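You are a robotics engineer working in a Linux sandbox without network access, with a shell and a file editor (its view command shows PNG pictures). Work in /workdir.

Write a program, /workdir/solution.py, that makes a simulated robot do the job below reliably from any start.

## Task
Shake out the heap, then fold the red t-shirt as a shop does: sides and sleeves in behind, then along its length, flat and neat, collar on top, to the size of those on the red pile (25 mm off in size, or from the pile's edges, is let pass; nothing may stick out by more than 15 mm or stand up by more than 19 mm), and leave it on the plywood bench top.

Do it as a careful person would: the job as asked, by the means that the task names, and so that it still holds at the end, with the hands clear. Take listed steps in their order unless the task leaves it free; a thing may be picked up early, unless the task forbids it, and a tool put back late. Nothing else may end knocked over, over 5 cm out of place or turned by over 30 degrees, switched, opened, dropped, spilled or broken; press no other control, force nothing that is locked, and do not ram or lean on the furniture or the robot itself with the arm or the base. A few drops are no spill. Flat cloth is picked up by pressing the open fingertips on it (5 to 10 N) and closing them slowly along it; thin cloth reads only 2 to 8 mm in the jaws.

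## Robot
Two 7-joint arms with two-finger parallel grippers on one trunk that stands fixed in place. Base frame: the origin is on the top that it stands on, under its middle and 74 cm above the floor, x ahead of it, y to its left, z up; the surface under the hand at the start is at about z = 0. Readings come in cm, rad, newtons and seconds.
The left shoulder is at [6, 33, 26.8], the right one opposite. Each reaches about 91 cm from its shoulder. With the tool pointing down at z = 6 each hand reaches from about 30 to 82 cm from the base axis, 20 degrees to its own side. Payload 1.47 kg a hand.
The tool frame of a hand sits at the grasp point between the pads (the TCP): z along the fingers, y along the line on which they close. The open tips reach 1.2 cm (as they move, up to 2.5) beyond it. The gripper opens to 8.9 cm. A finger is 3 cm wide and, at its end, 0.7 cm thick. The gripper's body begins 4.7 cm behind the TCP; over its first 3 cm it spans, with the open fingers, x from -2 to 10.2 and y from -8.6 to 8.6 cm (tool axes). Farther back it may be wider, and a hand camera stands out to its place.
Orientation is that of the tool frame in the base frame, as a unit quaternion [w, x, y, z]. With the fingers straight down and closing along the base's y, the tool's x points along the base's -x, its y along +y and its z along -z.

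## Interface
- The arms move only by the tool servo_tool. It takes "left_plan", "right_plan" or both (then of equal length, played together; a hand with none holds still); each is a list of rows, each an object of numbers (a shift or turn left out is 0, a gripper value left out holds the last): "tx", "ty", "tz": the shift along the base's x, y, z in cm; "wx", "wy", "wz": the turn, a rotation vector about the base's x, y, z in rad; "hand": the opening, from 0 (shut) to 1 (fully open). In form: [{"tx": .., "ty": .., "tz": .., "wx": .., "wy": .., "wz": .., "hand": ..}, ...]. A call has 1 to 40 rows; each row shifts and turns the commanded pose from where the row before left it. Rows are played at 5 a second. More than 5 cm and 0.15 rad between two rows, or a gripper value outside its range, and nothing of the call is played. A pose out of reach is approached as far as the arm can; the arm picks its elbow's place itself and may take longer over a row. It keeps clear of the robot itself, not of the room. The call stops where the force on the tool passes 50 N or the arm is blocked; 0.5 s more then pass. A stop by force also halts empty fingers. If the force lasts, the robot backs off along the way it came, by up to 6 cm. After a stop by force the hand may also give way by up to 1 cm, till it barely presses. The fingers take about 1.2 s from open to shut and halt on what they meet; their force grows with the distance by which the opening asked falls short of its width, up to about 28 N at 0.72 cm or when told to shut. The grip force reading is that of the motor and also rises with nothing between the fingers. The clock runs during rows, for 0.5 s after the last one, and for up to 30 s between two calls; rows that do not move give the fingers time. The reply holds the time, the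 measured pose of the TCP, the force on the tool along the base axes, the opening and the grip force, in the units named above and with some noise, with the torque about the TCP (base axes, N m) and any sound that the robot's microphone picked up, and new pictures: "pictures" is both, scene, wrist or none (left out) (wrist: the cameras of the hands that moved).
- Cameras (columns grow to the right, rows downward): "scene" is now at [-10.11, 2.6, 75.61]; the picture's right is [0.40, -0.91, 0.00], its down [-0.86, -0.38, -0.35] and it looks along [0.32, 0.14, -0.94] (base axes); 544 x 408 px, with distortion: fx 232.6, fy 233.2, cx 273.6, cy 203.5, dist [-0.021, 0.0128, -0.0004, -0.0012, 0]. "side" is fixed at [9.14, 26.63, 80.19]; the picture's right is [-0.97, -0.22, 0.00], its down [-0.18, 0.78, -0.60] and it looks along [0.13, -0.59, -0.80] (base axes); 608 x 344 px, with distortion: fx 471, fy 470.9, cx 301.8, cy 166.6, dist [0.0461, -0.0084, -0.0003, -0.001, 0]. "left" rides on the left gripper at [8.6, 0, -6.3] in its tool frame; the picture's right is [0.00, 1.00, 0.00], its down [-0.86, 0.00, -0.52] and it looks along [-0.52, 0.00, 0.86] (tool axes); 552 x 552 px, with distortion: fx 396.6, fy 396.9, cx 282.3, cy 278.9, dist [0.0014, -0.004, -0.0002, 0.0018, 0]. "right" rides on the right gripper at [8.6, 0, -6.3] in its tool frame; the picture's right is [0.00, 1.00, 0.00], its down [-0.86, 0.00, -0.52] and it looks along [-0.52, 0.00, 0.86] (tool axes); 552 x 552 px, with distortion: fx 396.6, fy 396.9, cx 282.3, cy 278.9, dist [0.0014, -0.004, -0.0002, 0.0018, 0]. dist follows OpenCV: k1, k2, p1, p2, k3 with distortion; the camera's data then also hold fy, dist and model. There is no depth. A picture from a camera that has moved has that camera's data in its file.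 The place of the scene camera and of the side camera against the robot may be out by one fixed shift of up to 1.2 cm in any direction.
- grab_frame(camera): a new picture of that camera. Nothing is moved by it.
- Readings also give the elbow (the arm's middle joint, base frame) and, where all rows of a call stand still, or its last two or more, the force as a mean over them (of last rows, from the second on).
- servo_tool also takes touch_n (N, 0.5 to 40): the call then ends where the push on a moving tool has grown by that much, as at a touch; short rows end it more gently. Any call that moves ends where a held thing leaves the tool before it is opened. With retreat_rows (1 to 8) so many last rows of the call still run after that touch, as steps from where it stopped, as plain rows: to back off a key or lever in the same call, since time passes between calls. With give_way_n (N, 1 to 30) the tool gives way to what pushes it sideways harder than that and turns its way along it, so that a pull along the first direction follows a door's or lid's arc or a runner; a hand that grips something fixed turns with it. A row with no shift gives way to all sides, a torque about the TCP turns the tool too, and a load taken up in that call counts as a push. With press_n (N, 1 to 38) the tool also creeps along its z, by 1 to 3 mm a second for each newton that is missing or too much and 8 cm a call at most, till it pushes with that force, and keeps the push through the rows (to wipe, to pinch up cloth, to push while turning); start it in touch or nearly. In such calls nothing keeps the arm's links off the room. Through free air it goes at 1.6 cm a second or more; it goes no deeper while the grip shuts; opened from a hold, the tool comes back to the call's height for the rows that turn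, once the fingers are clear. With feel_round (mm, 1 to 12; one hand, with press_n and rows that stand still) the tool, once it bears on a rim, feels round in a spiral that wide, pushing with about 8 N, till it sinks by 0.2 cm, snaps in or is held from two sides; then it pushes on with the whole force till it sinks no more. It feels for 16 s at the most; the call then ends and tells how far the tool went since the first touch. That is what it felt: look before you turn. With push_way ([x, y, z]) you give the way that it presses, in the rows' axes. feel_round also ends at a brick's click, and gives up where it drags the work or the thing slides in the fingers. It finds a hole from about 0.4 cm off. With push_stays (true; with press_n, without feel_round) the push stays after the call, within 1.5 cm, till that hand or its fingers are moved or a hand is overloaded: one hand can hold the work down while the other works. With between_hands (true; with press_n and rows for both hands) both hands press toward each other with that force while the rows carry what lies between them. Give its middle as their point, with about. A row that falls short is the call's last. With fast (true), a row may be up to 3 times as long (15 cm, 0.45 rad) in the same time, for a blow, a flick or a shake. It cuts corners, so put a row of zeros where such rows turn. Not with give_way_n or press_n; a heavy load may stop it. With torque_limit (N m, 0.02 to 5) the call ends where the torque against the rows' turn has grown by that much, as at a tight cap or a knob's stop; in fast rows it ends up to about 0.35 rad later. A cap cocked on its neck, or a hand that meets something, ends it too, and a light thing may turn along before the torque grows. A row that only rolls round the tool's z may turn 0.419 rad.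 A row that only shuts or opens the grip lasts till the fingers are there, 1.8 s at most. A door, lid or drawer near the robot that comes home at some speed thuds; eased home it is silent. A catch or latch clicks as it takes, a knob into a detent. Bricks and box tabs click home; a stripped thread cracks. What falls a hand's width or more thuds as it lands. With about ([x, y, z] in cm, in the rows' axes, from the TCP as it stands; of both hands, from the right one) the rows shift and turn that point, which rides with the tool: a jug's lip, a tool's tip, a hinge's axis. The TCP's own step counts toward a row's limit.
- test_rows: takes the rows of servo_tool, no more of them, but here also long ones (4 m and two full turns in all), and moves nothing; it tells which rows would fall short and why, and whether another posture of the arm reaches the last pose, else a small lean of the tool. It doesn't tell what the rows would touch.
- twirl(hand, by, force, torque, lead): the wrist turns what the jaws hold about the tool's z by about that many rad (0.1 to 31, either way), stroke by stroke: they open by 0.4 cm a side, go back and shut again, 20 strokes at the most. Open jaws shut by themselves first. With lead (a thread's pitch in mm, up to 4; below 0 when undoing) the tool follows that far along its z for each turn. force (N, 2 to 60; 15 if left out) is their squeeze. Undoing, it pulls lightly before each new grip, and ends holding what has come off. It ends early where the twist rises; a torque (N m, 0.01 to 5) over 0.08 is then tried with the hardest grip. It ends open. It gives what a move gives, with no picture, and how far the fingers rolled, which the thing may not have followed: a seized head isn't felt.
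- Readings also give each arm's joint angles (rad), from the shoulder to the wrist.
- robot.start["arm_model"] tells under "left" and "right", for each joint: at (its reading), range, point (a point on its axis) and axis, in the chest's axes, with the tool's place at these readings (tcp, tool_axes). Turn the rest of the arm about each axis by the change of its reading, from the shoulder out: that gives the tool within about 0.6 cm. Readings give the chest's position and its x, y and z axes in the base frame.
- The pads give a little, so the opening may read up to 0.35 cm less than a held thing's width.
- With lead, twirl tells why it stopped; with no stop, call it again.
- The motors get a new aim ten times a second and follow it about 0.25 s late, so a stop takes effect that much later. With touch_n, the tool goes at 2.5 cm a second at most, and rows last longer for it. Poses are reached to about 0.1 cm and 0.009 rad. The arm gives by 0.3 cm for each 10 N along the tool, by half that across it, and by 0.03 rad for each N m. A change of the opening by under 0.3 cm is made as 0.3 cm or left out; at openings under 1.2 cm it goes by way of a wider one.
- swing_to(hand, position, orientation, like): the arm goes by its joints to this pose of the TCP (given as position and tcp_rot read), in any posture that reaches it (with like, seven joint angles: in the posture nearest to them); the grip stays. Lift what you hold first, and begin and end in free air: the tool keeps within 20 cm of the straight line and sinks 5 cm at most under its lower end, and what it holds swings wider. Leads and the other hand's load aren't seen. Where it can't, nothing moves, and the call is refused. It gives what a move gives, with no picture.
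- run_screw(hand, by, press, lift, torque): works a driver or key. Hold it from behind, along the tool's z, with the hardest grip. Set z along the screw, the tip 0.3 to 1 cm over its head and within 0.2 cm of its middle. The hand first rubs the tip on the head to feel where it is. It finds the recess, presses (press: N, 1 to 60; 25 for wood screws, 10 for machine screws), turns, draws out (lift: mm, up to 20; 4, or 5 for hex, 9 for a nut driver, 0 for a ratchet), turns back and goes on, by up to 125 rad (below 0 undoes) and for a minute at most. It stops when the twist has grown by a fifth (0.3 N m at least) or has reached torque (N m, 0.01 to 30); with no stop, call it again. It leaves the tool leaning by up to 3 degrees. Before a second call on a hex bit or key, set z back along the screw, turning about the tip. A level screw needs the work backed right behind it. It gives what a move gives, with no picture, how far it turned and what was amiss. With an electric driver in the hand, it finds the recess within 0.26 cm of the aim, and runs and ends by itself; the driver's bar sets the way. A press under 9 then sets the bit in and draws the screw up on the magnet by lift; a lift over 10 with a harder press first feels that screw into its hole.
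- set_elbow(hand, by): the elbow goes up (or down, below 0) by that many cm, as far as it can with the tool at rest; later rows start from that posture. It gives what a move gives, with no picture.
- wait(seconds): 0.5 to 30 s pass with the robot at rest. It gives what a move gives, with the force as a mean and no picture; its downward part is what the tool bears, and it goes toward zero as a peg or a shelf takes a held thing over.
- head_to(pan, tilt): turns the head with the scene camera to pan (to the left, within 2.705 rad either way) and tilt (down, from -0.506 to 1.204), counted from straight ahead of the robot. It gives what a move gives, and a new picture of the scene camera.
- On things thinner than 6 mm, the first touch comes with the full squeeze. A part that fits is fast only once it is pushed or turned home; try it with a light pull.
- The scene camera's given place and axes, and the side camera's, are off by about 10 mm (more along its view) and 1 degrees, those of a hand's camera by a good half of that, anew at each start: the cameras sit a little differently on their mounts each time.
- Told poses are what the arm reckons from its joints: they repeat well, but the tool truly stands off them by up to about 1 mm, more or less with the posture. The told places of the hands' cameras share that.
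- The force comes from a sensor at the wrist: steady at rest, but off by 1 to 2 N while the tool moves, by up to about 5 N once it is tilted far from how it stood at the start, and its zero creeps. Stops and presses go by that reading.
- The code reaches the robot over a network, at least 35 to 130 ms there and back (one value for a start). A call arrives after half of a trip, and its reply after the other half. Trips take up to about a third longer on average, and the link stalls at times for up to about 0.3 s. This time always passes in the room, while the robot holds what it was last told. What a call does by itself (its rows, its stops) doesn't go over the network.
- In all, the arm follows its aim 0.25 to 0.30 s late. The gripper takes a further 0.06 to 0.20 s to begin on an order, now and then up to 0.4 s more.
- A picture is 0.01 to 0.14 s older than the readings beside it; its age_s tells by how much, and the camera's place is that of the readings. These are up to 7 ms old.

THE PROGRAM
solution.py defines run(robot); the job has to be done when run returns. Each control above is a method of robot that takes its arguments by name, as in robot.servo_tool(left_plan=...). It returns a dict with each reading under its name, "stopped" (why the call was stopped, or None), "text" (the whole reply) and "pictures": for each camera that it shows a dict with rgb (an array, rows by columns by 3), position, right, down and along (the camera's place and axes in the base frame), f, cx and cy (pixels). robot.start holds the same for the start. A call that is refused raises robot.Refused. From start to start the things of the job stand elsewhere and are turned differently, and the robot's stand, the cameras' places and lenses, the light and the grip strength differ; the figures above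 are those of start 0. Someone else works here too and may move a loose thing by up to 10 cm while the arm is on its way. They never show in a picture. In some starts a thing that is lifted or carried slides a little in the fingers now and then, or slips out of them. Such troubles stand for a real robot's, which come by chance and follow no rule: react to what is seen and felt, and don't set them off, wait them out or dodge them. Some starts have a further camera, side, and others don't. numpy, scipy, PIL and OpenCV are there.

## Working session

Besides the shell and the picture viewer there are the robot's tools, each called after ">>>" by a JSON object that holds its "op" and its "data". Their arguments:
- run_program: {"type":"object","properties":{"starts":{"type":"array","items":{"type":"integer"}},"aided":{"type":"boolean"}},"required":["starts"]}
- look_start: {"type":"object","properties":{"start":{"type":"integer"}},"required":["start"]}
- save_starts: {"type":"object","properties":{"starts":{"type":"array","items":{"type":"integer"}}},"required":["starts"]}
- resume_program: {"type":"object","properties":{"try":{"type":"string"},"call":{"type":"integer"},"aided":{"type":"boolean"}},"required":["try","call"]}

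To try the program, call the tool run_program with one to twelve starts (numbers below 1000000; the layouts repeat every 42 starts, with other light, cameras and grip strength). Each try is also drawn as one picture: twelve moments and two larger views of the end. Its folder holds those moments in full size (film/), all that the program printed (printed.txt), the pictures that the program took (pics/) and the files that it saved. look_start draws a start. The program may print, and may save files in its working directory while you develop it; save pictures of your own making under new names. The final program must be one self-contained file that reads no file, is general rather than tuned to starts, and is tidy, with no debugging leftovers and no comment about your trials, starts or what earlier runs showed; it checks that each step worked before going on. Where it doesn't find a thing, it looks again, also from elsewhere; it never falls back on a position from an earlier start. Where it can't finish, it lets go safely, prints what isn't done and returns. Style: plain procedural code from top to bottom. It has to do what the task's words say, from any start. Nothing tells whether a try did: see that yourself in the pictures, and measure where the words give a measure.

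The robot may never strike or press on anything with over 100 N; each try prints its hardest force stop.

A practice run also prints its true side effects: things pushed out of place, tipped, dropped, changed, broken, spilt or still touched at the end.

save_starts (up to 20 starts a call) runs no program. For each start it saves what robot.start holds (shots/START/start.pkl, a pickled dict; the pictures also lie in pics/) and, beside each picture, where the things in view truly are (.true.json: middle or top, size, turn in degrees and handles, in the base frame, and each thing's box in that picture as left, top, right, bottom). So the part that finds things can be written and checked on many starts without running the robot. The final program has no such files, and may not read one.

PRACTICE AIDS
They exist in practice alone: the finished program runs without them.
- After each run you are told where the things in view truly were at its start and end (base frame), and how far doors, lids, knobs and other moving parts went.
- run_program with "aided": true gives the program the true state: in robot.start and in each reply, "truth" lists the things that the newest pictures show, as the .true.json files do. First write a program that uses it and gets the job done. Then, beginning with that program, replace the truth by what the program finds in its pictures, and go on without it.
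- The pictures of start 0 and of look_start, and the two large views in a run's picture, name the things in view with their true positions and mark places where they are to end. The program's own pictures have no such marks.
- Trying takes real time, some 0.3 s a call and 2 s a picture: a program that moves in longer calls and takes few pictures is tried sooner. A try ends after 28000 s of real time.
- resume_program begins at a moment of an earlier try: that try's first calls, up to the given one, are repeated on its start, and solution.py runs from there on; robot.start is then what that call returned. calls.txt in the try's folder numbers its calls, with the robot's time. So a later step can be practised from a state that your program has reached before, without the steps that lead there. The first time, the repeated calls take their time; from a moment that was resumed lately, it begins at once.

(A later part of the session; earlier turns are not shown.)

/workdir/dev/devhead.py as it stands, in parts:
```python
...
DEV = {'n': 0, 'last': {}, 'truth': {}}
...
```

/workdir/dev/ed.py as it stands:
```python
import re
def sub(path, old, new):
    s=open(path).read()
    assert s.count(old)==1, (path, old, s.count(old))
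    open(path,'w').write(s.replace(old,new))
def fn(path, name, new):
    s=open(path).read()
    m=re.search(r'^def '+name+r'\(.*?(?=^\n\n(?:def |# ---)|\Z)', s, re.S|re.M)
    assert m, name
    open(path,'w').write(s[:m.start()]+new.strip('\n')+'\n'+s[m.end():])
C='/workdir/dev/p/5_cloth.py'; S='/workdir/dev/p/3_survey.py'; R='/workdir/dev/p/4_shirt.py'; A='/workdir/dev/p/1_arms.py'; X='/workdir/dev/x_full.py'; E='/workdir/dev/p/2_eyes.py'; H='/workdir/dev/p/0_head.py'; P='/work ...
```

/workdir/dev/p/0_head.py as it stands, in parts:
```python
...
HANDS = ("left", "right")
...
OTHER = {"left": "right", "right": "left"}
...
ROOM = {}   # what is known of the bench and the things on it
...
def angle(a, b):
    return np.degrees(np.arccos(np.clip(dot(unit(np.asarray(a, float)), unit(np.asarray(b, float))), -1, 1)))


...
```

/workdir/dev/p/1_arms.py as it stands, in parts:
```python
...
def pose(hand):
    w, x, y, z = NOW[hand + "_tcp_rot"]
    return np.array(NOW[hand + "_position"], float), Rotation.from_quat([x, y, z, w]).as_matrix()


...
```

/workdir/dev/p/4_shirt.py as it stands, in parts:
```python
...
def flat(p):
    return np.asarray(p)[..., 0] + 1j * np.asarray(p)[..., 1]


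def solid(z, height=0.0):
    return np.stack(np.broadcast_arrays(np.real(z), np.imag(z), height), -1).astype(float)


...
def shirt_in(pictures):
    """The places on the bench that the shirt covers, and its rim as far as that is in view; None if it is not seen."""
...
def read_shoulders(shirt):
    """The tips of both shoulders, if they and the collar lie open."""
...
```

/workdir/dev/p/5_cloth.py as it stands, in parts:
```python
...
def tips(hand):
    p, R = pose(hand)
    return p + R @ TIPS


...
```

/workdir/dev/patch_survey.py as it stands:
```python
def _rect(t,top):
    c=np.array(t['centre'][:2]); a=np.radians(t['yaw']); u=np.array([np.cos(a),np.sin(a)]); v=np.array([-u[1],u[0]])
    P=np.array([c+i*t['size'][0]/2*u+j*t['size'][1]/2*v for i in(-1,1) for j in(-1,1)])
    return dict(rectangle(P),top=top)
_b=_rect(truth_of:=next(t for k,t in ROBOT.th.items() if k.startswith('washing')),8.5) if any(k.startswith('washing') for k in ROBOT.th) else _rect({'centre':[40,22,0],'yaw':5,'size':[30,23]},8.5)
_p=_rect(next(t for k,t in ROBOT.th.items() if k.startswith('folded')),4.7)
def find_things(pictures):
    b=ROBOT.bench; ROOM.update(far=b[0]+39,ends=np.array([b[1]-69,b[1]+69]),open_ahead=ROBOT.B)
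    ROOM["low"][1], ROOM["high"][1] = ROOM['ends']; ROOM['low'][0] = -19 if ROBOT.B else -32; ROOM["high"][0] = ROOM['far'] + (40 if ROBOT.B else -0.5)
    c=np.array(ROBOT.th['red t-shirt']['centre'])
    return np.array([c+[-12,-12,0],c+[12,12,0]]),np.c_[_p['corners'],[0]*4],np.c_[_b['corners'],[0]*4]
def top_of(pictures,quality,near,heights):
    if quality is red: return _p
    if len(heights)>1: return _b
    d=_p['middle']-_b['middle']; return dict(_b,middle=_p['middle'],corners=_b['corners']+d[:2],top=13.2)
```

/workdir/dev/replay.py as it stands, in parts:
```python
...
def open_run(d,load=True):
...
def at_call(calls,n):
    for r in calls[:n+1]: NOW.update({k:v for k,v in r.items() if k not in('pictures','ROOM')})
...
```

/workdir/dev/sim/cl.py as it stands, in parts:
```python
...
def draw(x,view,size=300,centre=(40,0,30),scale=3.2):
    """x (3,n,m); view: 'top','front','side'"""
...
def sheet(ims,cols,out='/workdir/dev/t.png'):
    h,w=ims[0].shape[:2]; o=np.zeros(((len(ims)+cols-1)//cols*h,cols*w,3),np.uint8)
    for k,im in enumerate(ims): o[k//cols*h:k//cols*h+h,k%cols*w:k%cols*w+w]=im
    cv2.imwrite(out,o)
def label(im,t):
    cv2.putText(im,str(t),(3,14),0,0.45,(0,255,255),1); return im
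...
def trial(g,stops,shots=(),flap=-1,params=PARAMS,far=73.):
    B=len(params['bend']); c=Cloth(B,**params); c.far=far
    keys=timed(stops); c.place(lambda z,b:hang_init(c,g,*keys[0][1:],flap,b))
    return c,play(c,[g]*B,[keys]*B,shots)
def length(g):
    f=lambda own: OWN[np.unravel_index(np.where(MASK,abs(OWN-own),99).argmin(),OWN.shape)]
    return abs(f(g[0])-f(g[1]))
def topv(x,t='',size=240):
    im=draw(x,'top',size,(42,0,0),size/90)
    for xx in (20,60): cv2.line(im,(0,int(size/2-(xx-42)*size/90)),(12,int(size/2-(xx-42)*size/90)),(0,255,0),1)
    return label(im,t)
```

View /workdir/dev/t.png

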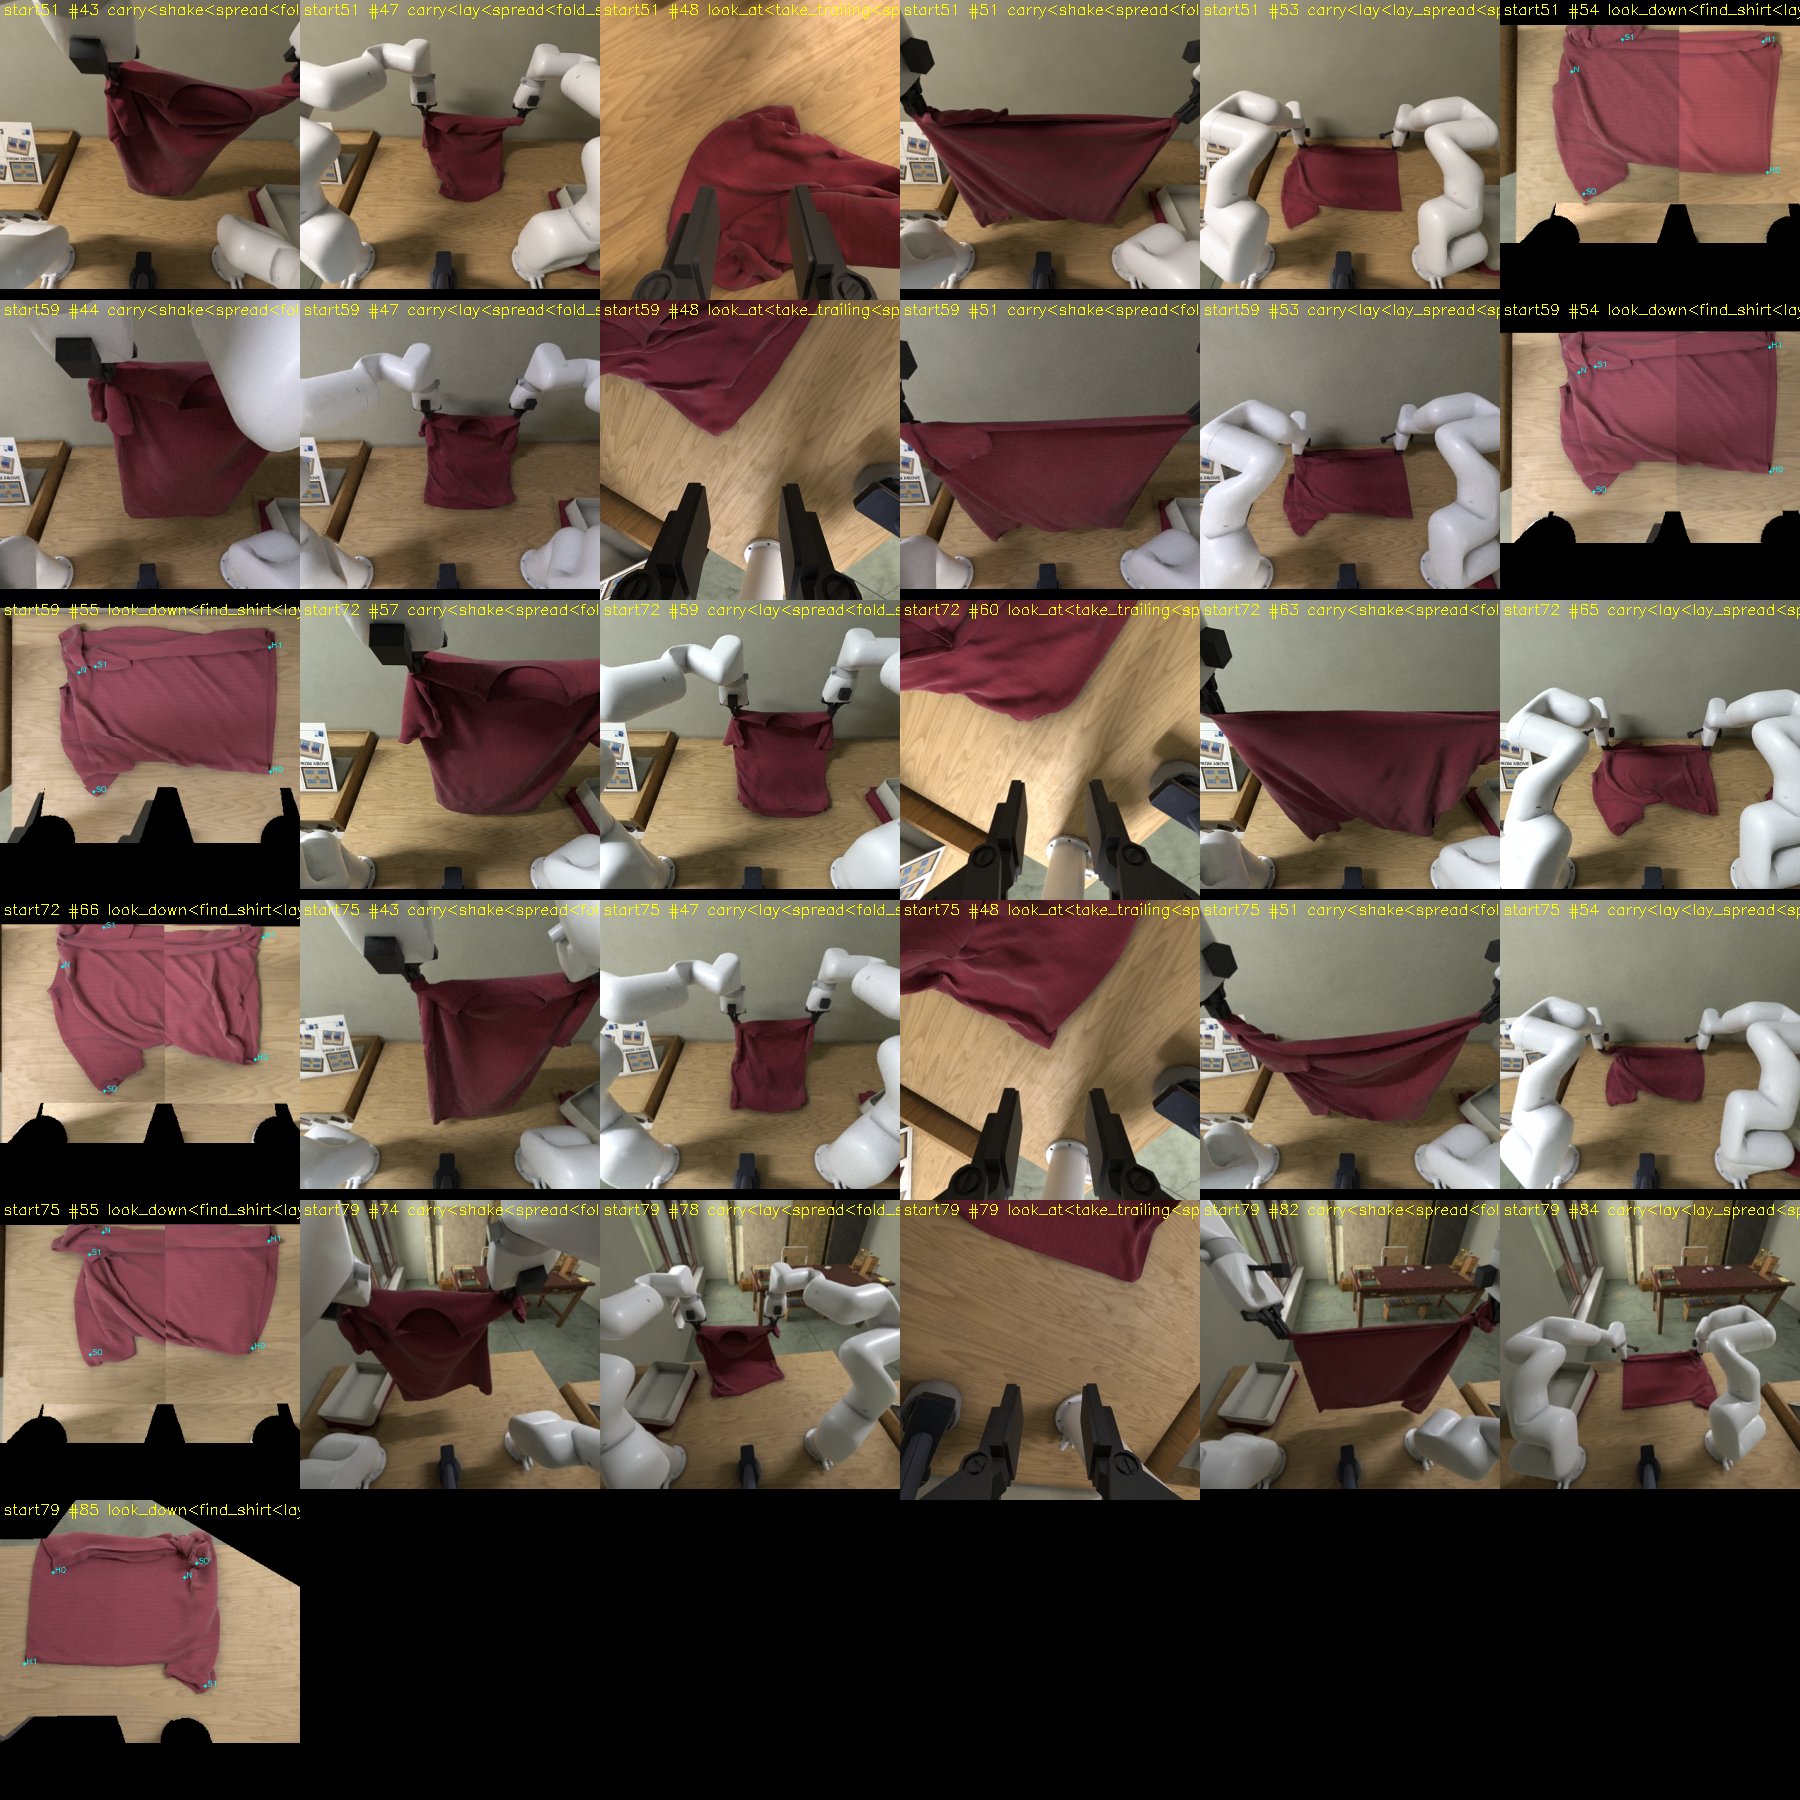

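```bash
cd /workdir; export OPENBLAS_NUM_THREADS=1; cat > dev/twist.py <<'E'
exec(open('/workdir/dev/tops.py').read().split("if __name__")[0])
for d in sorted(glob.glob('/workdir/runs/'+sys.argv[1]+'_start*')):
    calls=open_run(d); s=d.split('start')[1]
    for k,r in enumerate(calls[:-1]):
        nxt=[c for c in calls[k+1:k+4] if 'set_elbow' not in c['tag']]
        if not('look_down' in r['tag'] and 'shake_' in r['tag'] and r['pictures'] and nxt and 'pinch<spread' in nxt[0]['tag']): continue
        at_call(calls,k); ROOM.update(r['ROOM']); log=lambda *a:None
        ps=[p for c,p in r['pictures'].items() if c in HANDS]
        j=k-1
        while 'look_down' in calls[j]['tag']:
            ps+=[p for c,p in calls[j]['pictures'].items() if c in HANDS]; j-=1
        sh=shirt_in(ps); read_shoulders(sh); f=max(DEV['finds'][-6:],key=lambda f:f[0]); o,t=f[1]
        q=next(c for c in calls[k:] if (c['args'] or {}).get('press_n')); at_call(calls,q['n'])
        own={h:np.round((flat(tips(h))-o)/t,1) for h in HANDS}
        dd={h:pose(h)[1].T@solid(-t) for h in HANDS}
        out=f"{s}#{k} collar {ROOM['collar']} up {np.degrees(np.angle(t)):.0f} grips {[complex(v) for v in own.values()]} d {np.round(dd[ROOM['collar']],1)}"
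        for c in calls[q['n']+1:]:
            at_call(calls,c['n'])
            if 'lay<spread' in c['tag']: out+=f"\n    TT {[np.round(pose(h)[1]@dd[h],1).tolist() for h in HANDS]}"
            if (c['args'] or {}).get('press_n'):
                h=OTHER[ROOM['collar']]; out+=f" hem pinch {np.round(tips(h))} x {np.round(pose(h)[1][:,0],1)}"
            if 'draw_taut' in c['tag'] and 'rows' in c['tag']: last=[np.round(pose(h)[1]@dd[h],1).tolist() for h in [ROOM['collar']]],np.round(pose(ROOM['collar'])[1][:,2],1),np.round(pose(OTHER[ROOM['collar']])[1][:,0],1)
            if 'lay<lay_spread' in c['tag']:
                out+=f"\n    side {last} laid {np.round(pose(ROOM['collar'])[1]@dd[ROOM['collar']],1)}"; break
        print(out)
E
python3 dev/twist.py 029
```

```text
103#39 collar right up -138 grips [(61.2-19.4j), (60.1+20.2j)] d [1.  0.1 0. ]
    TT [[0.9, 0.5, 0.2], [1.0, -0.1, -0.0]] hem pinch [ 43. -10.   0.] x [-0.8 -0.6  0. ]
    side ([[-0.1, -1.0, 0.2]], array([ 0.1, -0.2, -1. ]), array([ 0. , -0.9,  0.4])) laid [-0.1 -1.   0. ]
107#39 collar right up -138 grips [(59.1-17.5j), (61.9+20.6j)] d [-0.2 -1.   0. ]
    TT [[0.3, 1.0, 0.0], [-0.2, 1.0, -0.0]] hem pinch [ 38. -47.   1.] x [-0.  -0.8  0.6] hem pinch [ 40. -48.   1.] x [-0.  -0.6  0.8]
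    side ([[1.0, 0.2, -0.1]], array([-0. , -0.2, -1. ]), array([-0. , -0.9,  0.4])) laid [1.  0.2 0. ]
43#66 collar left up -137 grips [(61-19.3j), (58.6+18.4j)] d [ 0.9 -0.5 -0.2]
    TT [[0.8, 0.5, 0.4], [-0.8, 0.5, -0.2]] hem pinch [33.  6.  1.] x [ 0.6 -0.8  0. ]
    side ([[-0.5, 0.8, 0.3]], array([ 0.1,  0.2, -1. ]), array([-0. ,  0.9,  0.4])) laid [-0.5  0.9  0.2]
49#67 collar left up 137 grips [(59.7-19.4j), (60.7+20.1j)] d [ 0.9 -0.5  0. ]
    TT [[0.9, 0.5, 0.2], [0.9, -0.5, 0.2]] hem pinch [32.  5.  0.] x [ 0.5 -0.9 -0. ]
    side ([[-0.5, 0.9, 0.1]], array([ 0.1,  0.2, -1. ]), array([0. , 0.9, 0.3])) laid [-0.5  0.9 -0. ]
51#40 collar left up -124 grips [(60.3-18.9j), (60.1+19.5j)] d [ 0.8 -0.6  0. ]
    TT [[0.8, 0.6, 0.0], [-0.8, 0.6, -0.0]] hem pinch [36.  1.  1.] x [-0.3  0.9  0. ]
    side ([[-0.6, 0.8, 0.1]], array([ 0.1,  0.2, -1. ]), array([-0. ,  0.9,  0.3])) laid [-0.6  0.8  0. ]
58#49 collar right up -139 grips [(60.1-19j), (60.6+17.7j)] d [0.5 0.9 0. ]
    TT [[0.5, 0.7, 0.5], [-0.1, -0.6, 0.8]]
    TT [[0.9, 0.5, 0.0], [0.5, -0.9, 0.0]] hem pinch [ 37. -25.   0.] x [ 0.3  0.9 -0. ]
    side ([[-0.8, -0.4, 0.5]], array([-0.3, -0.5, -0.8]), array([ 0. , -1. ,  0.2])) laid [-0.9 -0.5  0. ]
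59#41 collar left up 142 grips [(59.5-18.4j), (59.8+19.4j)] d [ 0.9 -0.4  0. ]
    TT [[0.9, 0.4, 0.2], [0.9, -0.5, 0.2]] hem pinch [36.  8.  0.] x [ 0.6 -0.8  0. ]
    side ([[-0.4, 0.9, 0.1]], array([ 0.1,  0.2, -1. ]), array([-0. ,  0.9,  0.3])) laid [-0.4  0.9  0.1]
62#40 collar left up -133 grips [(61-19.9j), (59.6+19.5j)] d [ 0.8 -0.5 -0.2]
    TT [[0.8, 0.5, 0.2], [-0.8, 0.5, -0.0]] hem pinch [31. -0.  1.] x [-0.8  0.5  0.2]
    side ([[-0.6, 0.8, 0.3]], array([ 0.1,  0.2, -1. ]), array([-0. ,  0.9,  0.4])) laid [-0.5  0.8  0.2]
72#53 collar left up 143 grips [(59.6-19.9j), (61.5+19.4j)] d [ 0.9 -0.4  0. ]
    TT [[0.9, 0.4, 0.2], [0.9, -0.4, 0.2]] hem pinch [34.  4.  1.] x [ 0.6 -0.8 -0. ]
    side ([[-0.4, 0.9, 0.1]], array([ 0.1,  0.2, -1. ]), array([-0. ,  0.9,  0.4])) laid [-0.4  0.9  0. ]
75#40 collar left up 138 grips [(60.1-19.3j), (61.1+19.7j)] d [-0.9  0.5  0. ]
    TT [[-0.7, -0.5, -0.6], [0.6, -0.0, 0.8]]
    TT [[-0.9, -0.5, -0.2], [0.9, -0.5, 0.2]] hem pinch [29.  7.  0.] x [ 0.9 -0.5  0. ]
    side ([[0.5, -0.9, -0.1]], array([ 0.1,  0.2, -1. ]), array([-0. ,  0.9,  0.3])) laid [ 0.5 -0.9 -0.1]
75#91 collar left up 134 grips [(59.8-19.7j), (59.8+18.2j)] d [-0.9  0.4  0. ]
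    TT [[-0.9, -0.4, -0.2], [0.9, -0.4, 0.0]] hem pinch [31.  9.  0.] x [ 0.8 -0.6 -0. ]
    side ([[0.4, -0.9, -0.1]], array([ 0.1,  0.2, -1. ]), array([-0. ,  0.9,  0.3])) laid [ 0.4 -0.9 -0. ]
79#37 collar right up -136 grips [(59.6-19.3j), (62.2+19.8j)] d [0.2 1.  0. ]
    TT [[0.9, 0.4, 0.0], [0.2, -1.0, 0.0]] hem pinch [ 38. -11.   0.] x [0.8 0.6 0. ]
    side ([[-1.0, 0.0, 0.1]], array([-0.1, -0.3, -0.9]), array([-0.1, -0.8,  0.6])) laid [-1.  -0.2 -0. ]
79#71 collar right up -138 grips [(60.4-19.2j), (60.1+20.1j)] d [ 1. -0. -0.]
    TT [[0.8, 0.5, -0.0], [1.0, 0.0, 0.0]] hem pinch [ 42. -27.   1.] x [ 0.5  0.8 -0.2]
    side ([[-0.2, -0.9, 0.3]], array([-0.1, -0.3, -1. ]), array([-0.1, -0.8,  0.6])) laid [ 0. -1.  0.]
```

```bash
cd /workdir; ls dev/sim; cat dev/sim/cl.py; cat dev/sim/e3.py
```

```text
cal.py
cl.py
e1.py
e2.py
e3.py
"""my own rough model of the t-shirt (numpy XPBD on a grid), cm units"""
import numpy as np, cv2
CUT = np.array([0, 24.2j, 40 + 24.3j, 38.2 + 28.8j, 50 + 37j, 62 + 21.4j, 67.2 + 10j, 68.7 + 8.2j, 67.1 + 5.5j, 66.4])
POLY=np.r_[CUT,CUT[-2:0:-1].conj()]
H=2.2
U=np.arange(0,69,H); V=np.arange(-17,18)*H
OWN=U[:,None]+1j*V
_p=np.c_[POLY.real,POLY.imag].astype(np.float32)
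MASK=np.array([[cv2.pointPolygonTest(_p,(float(z.real),float(z.imag)),True)>-0.9 for z in r] for r in OWN])
class Cloth:
    def __init__(s,B,bend=300,shear=3e5,drag=0.035,lin=0.3,mu=0.6,dt=1/1500,visc=25):
        s.B=B; s.x=np.zeros((3,)+OWN.shape+(B,),np.float32); s.v=s.x*0; s.w=np.repeat(MASK[...,None],B,-1).astype(np.float32)
        s.dt=dt; s.drag=np.float32(drag); s.lin=np.float32(lin); s.mu=mu; s.pins=[]; s.cons=[]
        n,m=OWN.shape
        def add(di,dj,k,period):
            for c in range(period):
                if di:
                    a=(slice(c,n-di,period),slice(max(0,-dj),m-max(0,dj))); b=(slice(c+di,n,period),slice(max(0,dj),m+min(0,dj)))
                else:
                    a=(slice(None),slice(c,m-dj,period)); b=(slice(None),slice(c+dj,m,period))
                ok=(MASK[a]&MASK[b])[...,None].astype(np.float32)
                s.cons.append(((slice(None),)+a,(slice(None),)+b,ok*np.float32(1/(2+1/(k*dt*dt))),np.float32(H*np.hypot(di,dj))))
        add(1,0,1e7,2); add(0,1,1e7,2); add(1,1,shear,2); add(1,-1,shear,2)
        s.bend=np.float32(bend)
        s.mi=(MASK[:-2]&MASK[1:-1]&MASK[2:])[...,None].astype(np.float32); s.mj=(MASK[:,:-2]&MASK[:,1:-1]&MASK[:,2:])[...,None].astype(np.float32)
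        s.mc=(MASK[:-1,:-1]&MASK[1:,1:]&MASK[:-1,1:]&MASK[1:,:-1])[...,None].astype(np.float32)
        s.far=73.; s.k=0; s.visc=visc; s.e0=(MASK[1:]&MASK[:-1])[...,None].astype(np.float32); s.e1=(MASK[:,1:]&MASK[:,:-1])[...,None].astype(np.float32)
    def place(s,f):
        for b in range(s.B): s.x[...,b]=np.moveaxis(f(OWN,b),-1,0)
    def node(s,own):
        return np.unravel_index(np.where(MASK,abs(OWN-own),99).argmin(),OWN.shape)
    def step(s,pins):
        x,v,dt=s.x,s.v,s.dt
        a=np.zeros_like(x)
        c=(x[:,:-2]-2*x[:,1:-1]+x[:,2:])*s.mi*s.bend; a[:,:-2]-=c; a[:,1:-1]+=2*c; a[:,2:]-=c
        c=(x[:,:,:-2]-2*x[:,:,1:-1]+x[:,:,2:])*s.mj*s.bend; a[:,:,:-2]-=c; a[:,:,1:-1]+=2*c; a[:,:,2:]-=c
        if s.k%6==0:
            n=np.cross(x[:,1:,1:]-x[:,:-1,:-1],x[:,:-1,1:]-x[:,1:,:-1],axis=0); n/=np.sqrt((n*n).sum(0))+1e-6
            vn=((v[:,1:,1:]+v[:,:-1,:-1]+v[:,:-1,1:]+v[:,1:,:-1])*n).sum(0)/4
            f=-s.drag*abs(vn)*vn*n*s.mc/4; s.air=np.zeros_like(x)
            s.air[:,1:,1:]+=f; s.air[:,:-1,:-1]+=f; s.air[:,:-1,1:]+=f; s.air[:,1:,:-1]+=f
            s.air[:,1:]-=(d:=(v[:,1:]-v[:,:-1])*s.e0*s.visc); s.air[:,:-1]+=d
            s.air[:,:,1:]-=(d:=(v[:,:,1:]-v[:,:,:-1])*s.e1*s.visc); s.air[:,:,:-1]+=d
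        s.k+=1
        a+=s.air-s.lin*v; a[2]-=981
        v+=dt*a*s.w; old=x.copy(); x+=dt*v
        for _ in range(1):
            for i,j,b,p in pins: x[:,i,j,b]=p
            for A,Bb,g,L in s.cons:
                d=x[Bb]-x[A]; d*=g*(1-L/(np.sqrt((d*d).sum(0))+1e-6)); x[A]+=d; x[Bb]-=d
        for i,j,b,p in pins: x[:,i,j,b]=p
        pen=np.maximum(-x[2],0); x[2]+=pen
        d=x[:2]-old[:2]; x[:2]-=d*np.minimum(1,s.mu*pen/(np.sqrt((d*d).sum(0))+1e-9))
        np.minimum(x[0],s.far,out=x[0])
        s.v=(x-old)/dt
def draw(x,view,size=300,centre=(40,0,30),scale=3.2):
    """x (3,n,m); view: 'top','front','side'"""
    R={'top':[[0,-1,0],[-1,0,0],[0,0,1]],'front':[[0,-1,0],[0,0,-1],[-1,0,0]],'side':[[1,0,0],[0,0,-1],[0,-1,0]]}[view]
    q=np.einsum('ab,bij->ija',np.array(R,float),x-np.array(centre)[:,None,None])
    ok=MASK[:-1,:-1]&MASK[1:,1:]&MASK[:-1,1:]&MASK[1:,:-1]
    quads=np.stack([q[:-1,:-1],q[1:,:-1],q[1:,1:],q[:-1,1:]],2)[ok]
    n=np.cross(quads[:,2]-quads[:,0],quads[:,3]-quads[:,1]); n/=np.linalg.norm(n,axis=1,keepdims=True)+1e-9
    im=np.full((size,size,3),60,np.uint8)
    for k in np.argsort(quads[:,:,2].mean(1)):
        sh=0.35+0.65*abs(n[k]@[0.4,0.4,0.82]); col=np.array([80,80,240] if n[k,2]<0 else [240,160,80])*sh
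        cv2.fillConvexPoly(im,((quads[k,:,:2]*scale+size/2)*16).astype(np.int32),col.tolist(),cv2.LINE_AA,4)
    return im
def sheet(ims,cols,out='/workdir/dev/t.png'):
    h,w=ims[0].shape[:2]; o=np.zeros(((len(ims)+cols-1)//cols*h,cols*w,3),np.uint8)
    for k,im in enumerate(ims): o[k//cols*h:k//cols*h+h,k%cols*w:k%cols*w+w]=im
    cv2.imwrite(out,o)
def label(im,t):
    cv2.putText(im,str(t),(3,14),0,0.45,(0,255,255),1); return im
def play(c,grips,keys,shots=()):
    """grips[b]=(own,own); keys[b]=[(t,p0,p1),...] linear in between, smoothed; shots: times -> list of x copies"""
    T=max(k[-1][0] for k in keys); ts=np.arange(0,T,c.dt); paths=[]
    for b in range(c.B):
        t=[k[0] for k in keys[b]]; P=np.array([np.r_[k[1],k[2]] for k in keys[b]],float)
        p=np.stack([np.interp(ts,t,P[:,i]) for i in range(6)],1)
        n=int(0.2/c.dt)|1; p=cv2.blur(p,(1,n),borderType=cv2.BORDER_REPLICATE); paths.append(p)
    nodes=[[c.node(g) if g is not None else None for g in gs] for gs in grips]; out=[]; shots=list(shots)
    for k,t in enumerate(ts):
        c.step([(*nd,b,paths[b][k,3*h:3*h+3]) for b in range(c.B) for h,nd in enumerate(nodes[b]) if nd is not None])
        if shots and t>=shots[0]: shots.pop(0); out.append(c.x.copy())
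    return out+[c.x.copy()]

UP=np.array([0,0,1.]); AHEAD=np.array([1.,0,0])
def hang_init(c,grips,p0,p1,flap=1,seed=0):
    a,b=[OWN[c.node(g)] for g in grips]; e=(b-a)/abs(b-a)
    s=(OWN-a)/e; sg=-np.sign((((34+0j)-a)/e).imag)
    d=np.subtract(p1,p0); h=s.imag*sg
    X=np.array(p0)+s.real[...,None]*d/abs(b-a)-abs(h)[...,None]*UP+flap*np.sqrt(np.maximum(h,0))[...,None]*0.6*AHEAD+np.random.default_rng(seed).normal(0,0.1,h.shape+(3,))
    X[...,2]=np.maximum(X[...,2],0); return X
def lv(s,x,z,y=0): return (x,y+s/2,z),(x,y-s/2,z)
def timed(stops,speed=35):
    """stops: (span,x,z[,seconds]) -> keys"""
    t=0; keys=[]
    for k,st in enumerate(stops):
        if k: t+=st[3] if len(st)>3 else 0.2*(int(np.hypot(st[1]-stops[k-1][1],st[2]-stops[k-1][2])/speed*5)+1)
        keys.append((t,*lv(*st[:3])))
    return keys
PARAMS=dict(bend=[150,600,150,600,300],drag=[0,0.035,0.1,0,0.035],lin=[0.7,0.3,0.3,3,1.5])
def trial(g,stops,shots=(),flap=-1,params=PARAMS,far=73.):
    B=len(params['bend']); c=Cloth(B,**params); c.far=far
    keys=timed(stops); c.place(lambda z,b:hang_init(c,g,*keys[0][1:],flap,b))
    return c,play(c,[g]*B,[keys]*B,shots)
def length(g):
    f=lambda own: OWN[np.unravel_index(np.where(MASK,abs(OWN-own),99).argmin(),OWN.shape)]
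    return abs(f(g[0])-f(g[1]))
def topv(x,t='',size=240):
    im=draw(x,'top',size,(42,0,0),size/90)
    for xx in (20,60): cv2.line(im,(0,int(size/2-(xx-42)*size/90)),(12,int(size/2-(xx-42)*size/90)),(0,255,0),1)
    return label(im,t)
from cl import *
ims=[]
def jerk(s,x,z): return [(s-7,x,z-10,.2),(s-2,x,z,.2)]*2
for name,g,extra,d,lay in (('hem',(2+22j,2-22j),1.5,67,2),('hem still',(2+22j,2-22j),1.5,67,1),('TT',(60+20j,60-20j),1.5,60,2),('TT still',(60+20j,60-20j),1.5,60,1),('QQ still',(63+14j,63-14j),1.5,63,1),('SS still',(49+34j,49-34j),1,50,1)):
    s=length(g)+extra; h=d+9
    stops=[(s-extra,40,h),(s,40,h,.5)]+jerk(s+2,40,h)+[(s,40,h,.2),(s,40,h,.9)]
    if lay==1: stops+=[(s,22,d+5,1.3),(s,22,d+5,.4),(s,24,d,.3),(s,60,d-34,1.6)]
    if lay==2: stops+=[(s,22,h,.6),(s,22,d-2,.4),(s,60,d-36)]
    stops+=[(*stops[-1][:3],.5)]
    c,out=trial(g,stops,[2.3])
    ims+=[label(draw(out[0][...,4],'front',240,(40,0,40),scale=2.8),name)]+[topv(out[-1][...,b]) for b in range(c.B)]
sheet(ims,6)
```

```bash
cd /workdir/dev/sim; export OPENBLAS_NUM_THREADS=1; cat > e4.py <<'E'
from cl import *
ims=[]
def jerk(s,x,z): return [(s-7,x,z-10,.2),(s-1,x,z,.2),(s-7,x,z-10,.2),(s-2,x,z,.2)]
for name,g,extra,h in (('T-H',(59.5+19.5j,2+22j),0.5,58),('T-H slack',(59.5+19.5j,2+22j),-2,58),('Q-Q',(62+15j,2+15j),.5,50),('Q-H',(63.5+13j,2+22j),.5,56),('T-T',(59.5+19.5j,2+15j),.5,56)):
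    s=length(g)+extra
    stops=[(s-2,39,62),(s-2,39,62,.5)]+jerk(s,39,62)+[(s-2,22,h,1.0),(s,22,h,.8),(s,22,h,.6),(s,23.5,h-5,.2),(s-.5,63,max(h-43,4)),(s-2.5,63,1.7)]
    stops+=[(*stops[-1][:3],.5)]
    c,out=trial(g,stops,[3.6])
    ims+=[label(draw(out[0][...,4],'front',240,(40,0,30),scale=2.8),name)]+[topv(out[-1][...,b]) for b in range(c.B)]
sheet(ims,6)
E
time python3 e4.py
```

```text
real	0m20.727s
user	0m20.703s
sys	0m0.020s
```

View /workdir/dev/t.png

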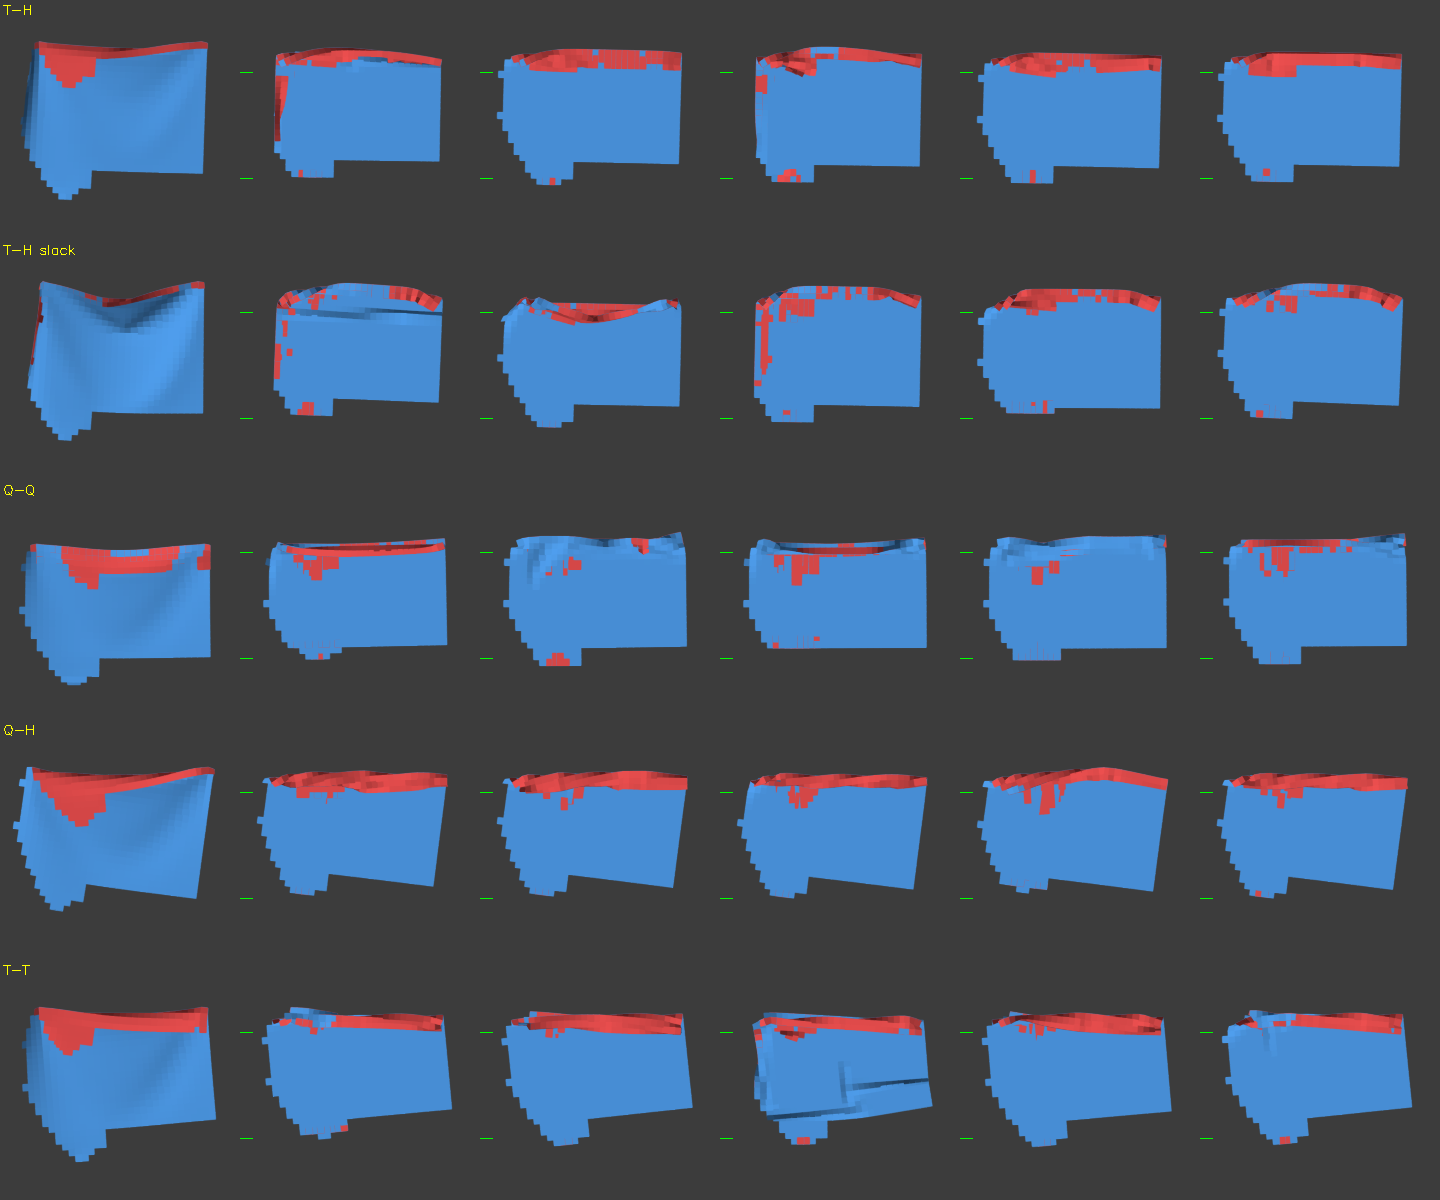

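```bash
cd /workdir; awk '/^#41 /,/^#56 /' runs/029_start75/log.txt | cut -c1-190; awk '/^#42 /,/^#54 /' runs/029_start59/log.txt | cut -c1-190 | grep -E '^#|yawed|^    l'
```

```text
#41 [ 1508 cpu 6.2] 124.1 10rows pinch<spread<fold_shirt   
    l [55.2, 34.88, 3.14] F [0.2, -0.3, 0.0] w 4.51/0.1 q [0.1, 0.4, -0.1, 2.2, 0.1, 0.6, 1.8] el [22, 32, 52] off 2 tilt 1
    r [28.81, 6.22, 3.38] F [-0.1, 0.0, 0.8] w 4.56/0.1 q [0.2, 0.5, 0.8, 2.2, -0.2, 0.7, 1.3] el [22, -27, 51] off 10 tilt 13
#42 [ 1649 cpu 6.2] 131.6 6rows pinch<spread<fold_shirt   
    l [55.3, 34.73, 2.71] F [-1.23, -1.16, 6.45] w 0.4/21.5 q [0.1, 0.4, -0.1, 2.2, 0.1, 0.6, 1.8] el [22, 32, 52] off 1 tilt 1
    r [28.97, 6.29, 2.94] F [0.46, 0.81, 6.17] w 0.36/15.2 q [0.2, 0.5, 0.8, 2.2, -0.2, 0.6, 1.3] el [22, -26, 51] off 10 tilt 13
#43 [ 1782 cpu 6.8] 138.4 28rows carry<shake<spread<fold_shirt   
      yawed [-111, 3] fingers [[0.6, -0.0], [0.4, -0.7]] jaws [90, 77]
    l [24.34, 6.57, 66.66] F [1.3, -5.1, 1.8] w 0.4/21.8 q [0.3, -0.5, 0.6, 1.2, -0.3, 1.8, 0.8] el [-4, 33, 55] off 10 tilt 39
    r [24.91, -28.88, 66.22] F [-0.4, 4.1, -0.4] w 0.32/24.8 q [0.1, -0.6, 0.5, 1.5, -0.7, 2.1, 0.1] el [-8, -32, 53] off 15 tilt 52
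    T [[30.4, -30.6, 5.0], [21.3, 6.7, 8.6], [32.7, 5.3, 51.9], [26.0, -32.8, 50.6]] neck [23.7, -11.1, 60.0] open 0.11 top 66.7 box  
#44 [ 1802 cpu 6.8] 139.9 set_elbow draw_taut<shake<spread<fold_shirt   
    r [24.92, -28.89, 66.2] F [-0.3, 4.3, -0.6] w 0.32/24.8 q [0.8, -0.5, 0.3, 1.4, -1.0, 2.4, 0.3] el [-1, -38, 55] off 6 tilt 52
#45 [ 1823 cpu 6.8] 141.6 14rows draw_taut<shake<spread<fold_shirt stopped in row 5 (right hand): the force on the tool changed by as much as was asked; the commanded pose now lies on the ro
    l [24.25, 7.7, 66.66] F [1.0, -7.1, 1.6] w 0.43/23.2 q [0.3, -0.5, 0.6, 1.3, -0.3, 1.8, 0.8] el [-4, 34, 55] off 11 tilt 39
    r [24.86, -30.14, 66.25] F [-0.2, 7.2, -0.6] w 0.32/24.7 q [0.8, -0.5, 0.3, 1.5, -1.0, 2.3, 0.3] el [-2, -39, 55] off 7 tilt 52
  length 39.4 [-7.1, 7.2]
#46 [ 1843 cpu 7.0] 143.1 set_elbow carry<lay<spread<fold_shirt   
    l [24.4, 7.78, 66.63] F [1.0, -7.5, 1.5] w 0.43/22.4 q [0.8, -0.4, 0.4, 1.3, -0.5, 1.9, 0.9] el [0, 36, 56] off 6 tilt 39
#47 [ 1888 cpu 7.1] 145.8 10rows carry<lay<spread<fold_shirt   
      yawed [0, -9] fingers [[0.2, 0.0], [-0.0, -0.0]] jaws [-90, -90]
    l [55.5, 6.5, 33.36] F [0.2, -2.8, 0.3] w 0.4/22.1 q [0.6, 0.1, -0.1, 1.6, -0.1, 1.2, 0.6] el [14, 28, 55] off 0 tilt 13
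    r [55.97, -30.65, 33.44] F [-0.1, 2.6, 0.3] w 0.32/25.3 q [0.6, 0.1, -0.5, 1.6, 0.0, 1.4, 0.0] el [14, -32, 56] off 1 tilt 1
    T [[33.9, -24.2, 0.2], [28.6, 6.4, 0.2], [60.9, 4.6, 18.0], [52.4, -32.7, 16.5]] neck [53.6, -11.5, 26.6] open 0.38 top 32.7 box  
#48 [ 1943 cpu 7.2] 149.5 8rows look_at<take_trailing<spread<fold_shirt   
    l [55.52, 6.62, 33.23] F [0.4, -0.9, 0.3] w 0.36/21.0 q [0.6, 0.1, -0.1, 1.6, -0.1, 1.2, 0.6] el [14, 28, 55] off 0 tilt 13
    r [25.4, -4.61, 34.82] F [0.3, 0.3, 0.3] w 3.52/0.1 q [0.8, -0.6, 0.3, 2.2, -0.1, 1.3, 2.0] el [-4, -40, 54] off 5 tilt 13
    T [[34.0, -24.2, 0.2], [28.5, 6.4, 0.2], [60.7, 4.2, 16.3], [60.3, -26.2, 0.8]] neck [50.9, 4.1, 13.5] open 0.36 top 32.6 box  
#49 [ 1983 cpu 7.3] 152.4 7rows pinch<take_trailing<spread<fold_shirt   
    r [28.84, 6.83, 3.08] F [-0.4, -0.3, 0.4] w 4.51/0.1 q [0.8, 0.3, 0.3, 2.3, -0.2, 0.6, 1.7] el [15, -22, 53] off 2 tilt 0
#50 [ 2042 cpu 7.3] 156.6 6rows pinch<take_trailing<spread<fold_shirt   
    r [28.85, 6.88, 2.79] F [-0.63, -0.69, 5.92] w 0.4/24.9 q [0.8, 0.3, 0.3, 2.3, -0.2, 0.5, 1.7] el [15, -22, 53] off 2 tilt 0
  grip right H1 0.6
#51 [ 2155 cpu 8.0] 163.4 28rows carry<shake<spread<fold_shirt   
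      yawed [89, 124] fingers [[0.1, 0.2], [0.0, 0.3]] jaws [-1, 0]
    l [21.62, 25.02, 60.3] F [0.3, -0.9, -0.4] w 0.36/21.3 q [0.8, -0.5, 0.0, 1.3, -0.3, 2.4, 2.2] el [0, 39, 55] off 1 tilt 13
    r [21.94, -29.46, 59.85] F [0.0, 0.4, -0.2] w 0.36/24.8 q [0.5, -0.6, -0.3, 1.4, 0.2, 2.2, -1.2] el [-5, -40, 53] off 12 tilt 20
    T [[19.0, -25.8, 17.5], [22.0, -28.8, 57.3], [22.6, 23.3, 42.9], [23.8, 11.8, 8.2]] neck [22.9, 14.1, 45.6] open 0.14 top 59.7 box  
#52 [ 2196 cpu 8.0] 166.1 14rows draw_taut<shake<spread<fold_shirt stopped in row 11 (left hand): the force on the tool changed by as much as was asked; the commanded pose now lies on the ro
    l [21.74, 29.21, 60.39] F [0.4, -4.2, -0.2] w 0.36/22.0 q [0.8, -0.5, -0.0, 1.3, -0.3, 2.4, 2.1] el [-2, 41, 55] off 1 tilt 13
    r [21.98, -33.52, 59.9] F [-0.1, 4.1, -0.4] w 0.36/24.7 q [0.5, -0.6, -0.4, 1.4, 0.2, 2.3, -1.3] el [-5, -41, 53] off 14 tilt 20
  length 62.4 [-4.2, 4.1]
#53 [ 2219 cpu 8.2] 167.8 set_elbow carry<lay<lay_spread<spread   
    r [21.93, -33.51, 59.91] F [-0.2, 4.2, -0.4] w 0.36/24.7 q [-0.1, -0.5, -0.2, 1.4, 0.3, 2.4, -1.6] el [-5, -33, 55] off 7 tilt 20
#54 [ 2283 cpu 8.3] 170.8 11rows carry<lay<lay_spread<spread   
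      yawed [2, 2] fingers [[-0.0, 0.0], [-0.0, 0.0]] jaws [0, 0]
    l [63.01, 28.54, 4.05] F [0.2, -1.3, 0.9] w 0.36/21.1 q [0.6, 0.7, -0.6, 1.8, 0.5, 0.8, 1.4] el [26, 24, 47] off 8 tilt 0
    r [63.04, -31.57, 4.05] F [0.0, 0.8, 1.0] w 0.36/24.7 q [-0.1, 0.6, 0.1, 1.8, -0.1, 0.8, -1.5] el [26, -34, 48] off 1 tilt 0
    T [[32.4, -26.2, 0.4], [63.0, -31.8, 1.5], [58.8, 19.6, 3.2], [30.7, 19.3, 0.3]] neck [65.1, 16.0, 0.4] open 0.55 top 6.3 box [[29.1, 19.0, 0.7], [31.8, -25.8, 1.4], [65.8, -31.4, 1.0], 
#55 [ 2334 cpu 8.4] 175.4 12rows look_down<find_shirt<lay_spread<spread   
    l [31.57, 14.43, 59.09] F [0.4, -0.7, 1.0] w 3.48/0.1 q [1.1, -0.4, -0.1, 1.4, -0.4, 1.9, 0.8] el [3, 40, 56] off 3 tilt 20
    r [31.65, -17.47, 59.07] F [-0.1, 0.6, 0.5] w 3.48/0.1 q [-0.1, -0.6, 0.4, 1.5, 0.1, 1.8, 0.3] el [-5, -30, 54] off 10 tilt 20
    T [[32.5, -26.2, 0.5], [62.5, -30.6, 1.5], [58.8, 19.5, 3.4], [30.7, 19.3, 0.3]] neck [65.0, 15.8, 0.2] open 0.56 top 6.3 box [[29.1, 19.0, 0.7], [31.9, -25.8, 1.4], [66.6, -30.7, 1.9], 
#56 [ 2338 cpu 8.5] 177.1 1rows look_down<find_shirt<lay_spread<spread   
#42 [ 1611 cpu 6.1] 128.1 10rows pinch<spread<fold_shirt   
    l [56.22, 32.44, 3.26] F [-1.0, 0.3, 3.0] w 4.49/0.2 q [0.6, 0.5, -0.6, 2.1, 0.4, 0.7, -1.3] el [22, 26, 51] off 7 tilt 0
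#43 [ 1824 cpu 6.2] 136.6 6rows pinch<spread<fold_shirt   
    l [56.25, 32.37, 3.14] F [-1.49, 0.59, 6.55] w 0.4/20.6 q [0.5, 0.5, -0.5, 2.1, 0.4, 0.7, -1.3] el [23, 26, 51] off 7 tilt 0
#44 [ 1951 cpu 6.8] 142.7 24rows carry<shake<spread<fold_shirt   
      yawed [58, -17] fingers [[0.6, -0.0], [0.4, -0.8]] jaws [90, 44]
    l [24.3, 6.0, 66.54] F [-1.0, -0.6, -0.3] w 0.36/18.9 q [1.2, -0.3, 0.2, 1.2, -0.7, 2.0, 1.0] el [4, 35, 56] off 2 tilt 39
#45 [ 1976 cpu 6.8] 144.3 set_elbow draw_taut<shake<spread<fold_shirt   
#46 [ 2015 cpu 6.8] 146.3 15rows draw_taut<shake<spread<fold_shirt stopped in row 7 (left hand): the force on the tool changed by as much as was asked; the commanded pose now lies on the row
    l [24.36, 7.71, 66.56] F [-0.7, -3.4, -0.5] w 0.36/19.2 q [1.2, -0.3, 0.2, 1.2, -0.6, 2.0, 1.0] el [3, 37, 56] off 3 tilt 39
#47 [ 2088 cpu 7.1] 150.1 11rows carry<lay<spread<fold_shirt   
      yawed [1, 14] fingers [[0.2, 0.0], [0.2, -0.0]] jaws [-90, 90]
    l [55.52, 6.63, 33.35] F [-0.6, 0.4, 0.2] w 0.36/18.7 q [0.9, 0.1, -0.4, 1.6, -0.1, 1.2, 0.5] el [13, 28, 55] off 1 tilt 13
#48 [ 2141 cpu 7.2] 153.2 8rows look_at<take_trailing<spread<fold_shirt   
#49 [ 2170 cpu 7.2] 155.3 7rows pinch<take_trailing<spread<fold_shirt   
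#50 [ 2310 cpu 7.3] 162.8 6rows pinch<take_trailing<spread<fold_shirt   
#51 [ 2439 cpu 7.9] 170.0 30rows carry<shake<spread<fold_shirt   
      yawed [89, 143] fingers [[0.1, 0.2], [0.0, 0.3]] jaws [0, 0]
    l [21.73, 25.02, 60.41] F [0.1, -2.5, -0.3] w 0.33/18.1 q [1.2, -0.5, -0.1, 1.3, -0.4, 2.4, 2.4] el [3, 41, 55] off 3 tilt 13
#52 [ 2468 cpu 7.9] 171.8 14rows draw_taut<shake<spread<fold_shirt stopped in row 6 (left hand): the force on the tool changed by as much as was asked; the commanded pose now lies on the row
    l [21.74, 26.46, 60.47] F [-0.4, -6.0, -0.3] w 0.33/17.9 q [1.2, -0.5, -0.1, 1.3, -0.4, 2.4, 2.3] el [3, 42, 55] off 4 tilt 12
#53 [ 2548 cpu 8.3] 175.1 12rows carry<lay<lay_spread<spread   
      yawed [0, 3] fingers [[0.1, 0.2], [-0.0, -0.0]] jaws [-1, 0]
    l [60.41, 25.14, 4.32] F [-0.8, -1.2, 3.1] w 0.33/17.6 q [0.8, 0.6, -0.7, 2.0, 0.2, 0.6, 1.7] el [22, 20, 48] off 10 tilt 14
#54 [ 2619 cpu 8.4] 179.8 12rows look_down<find_shirt<lay_spread<spread   
```

```bash
cd /workdir; export OPENBLAS_NUM_THREADS=1; TAG='find_shirt<shake_by' STEP=0.3 COLS=6 python3 dev/spr.py 029 '43 49 54 58 72 103 51 59 62 75 79 107'
```

```text
(no output)
```

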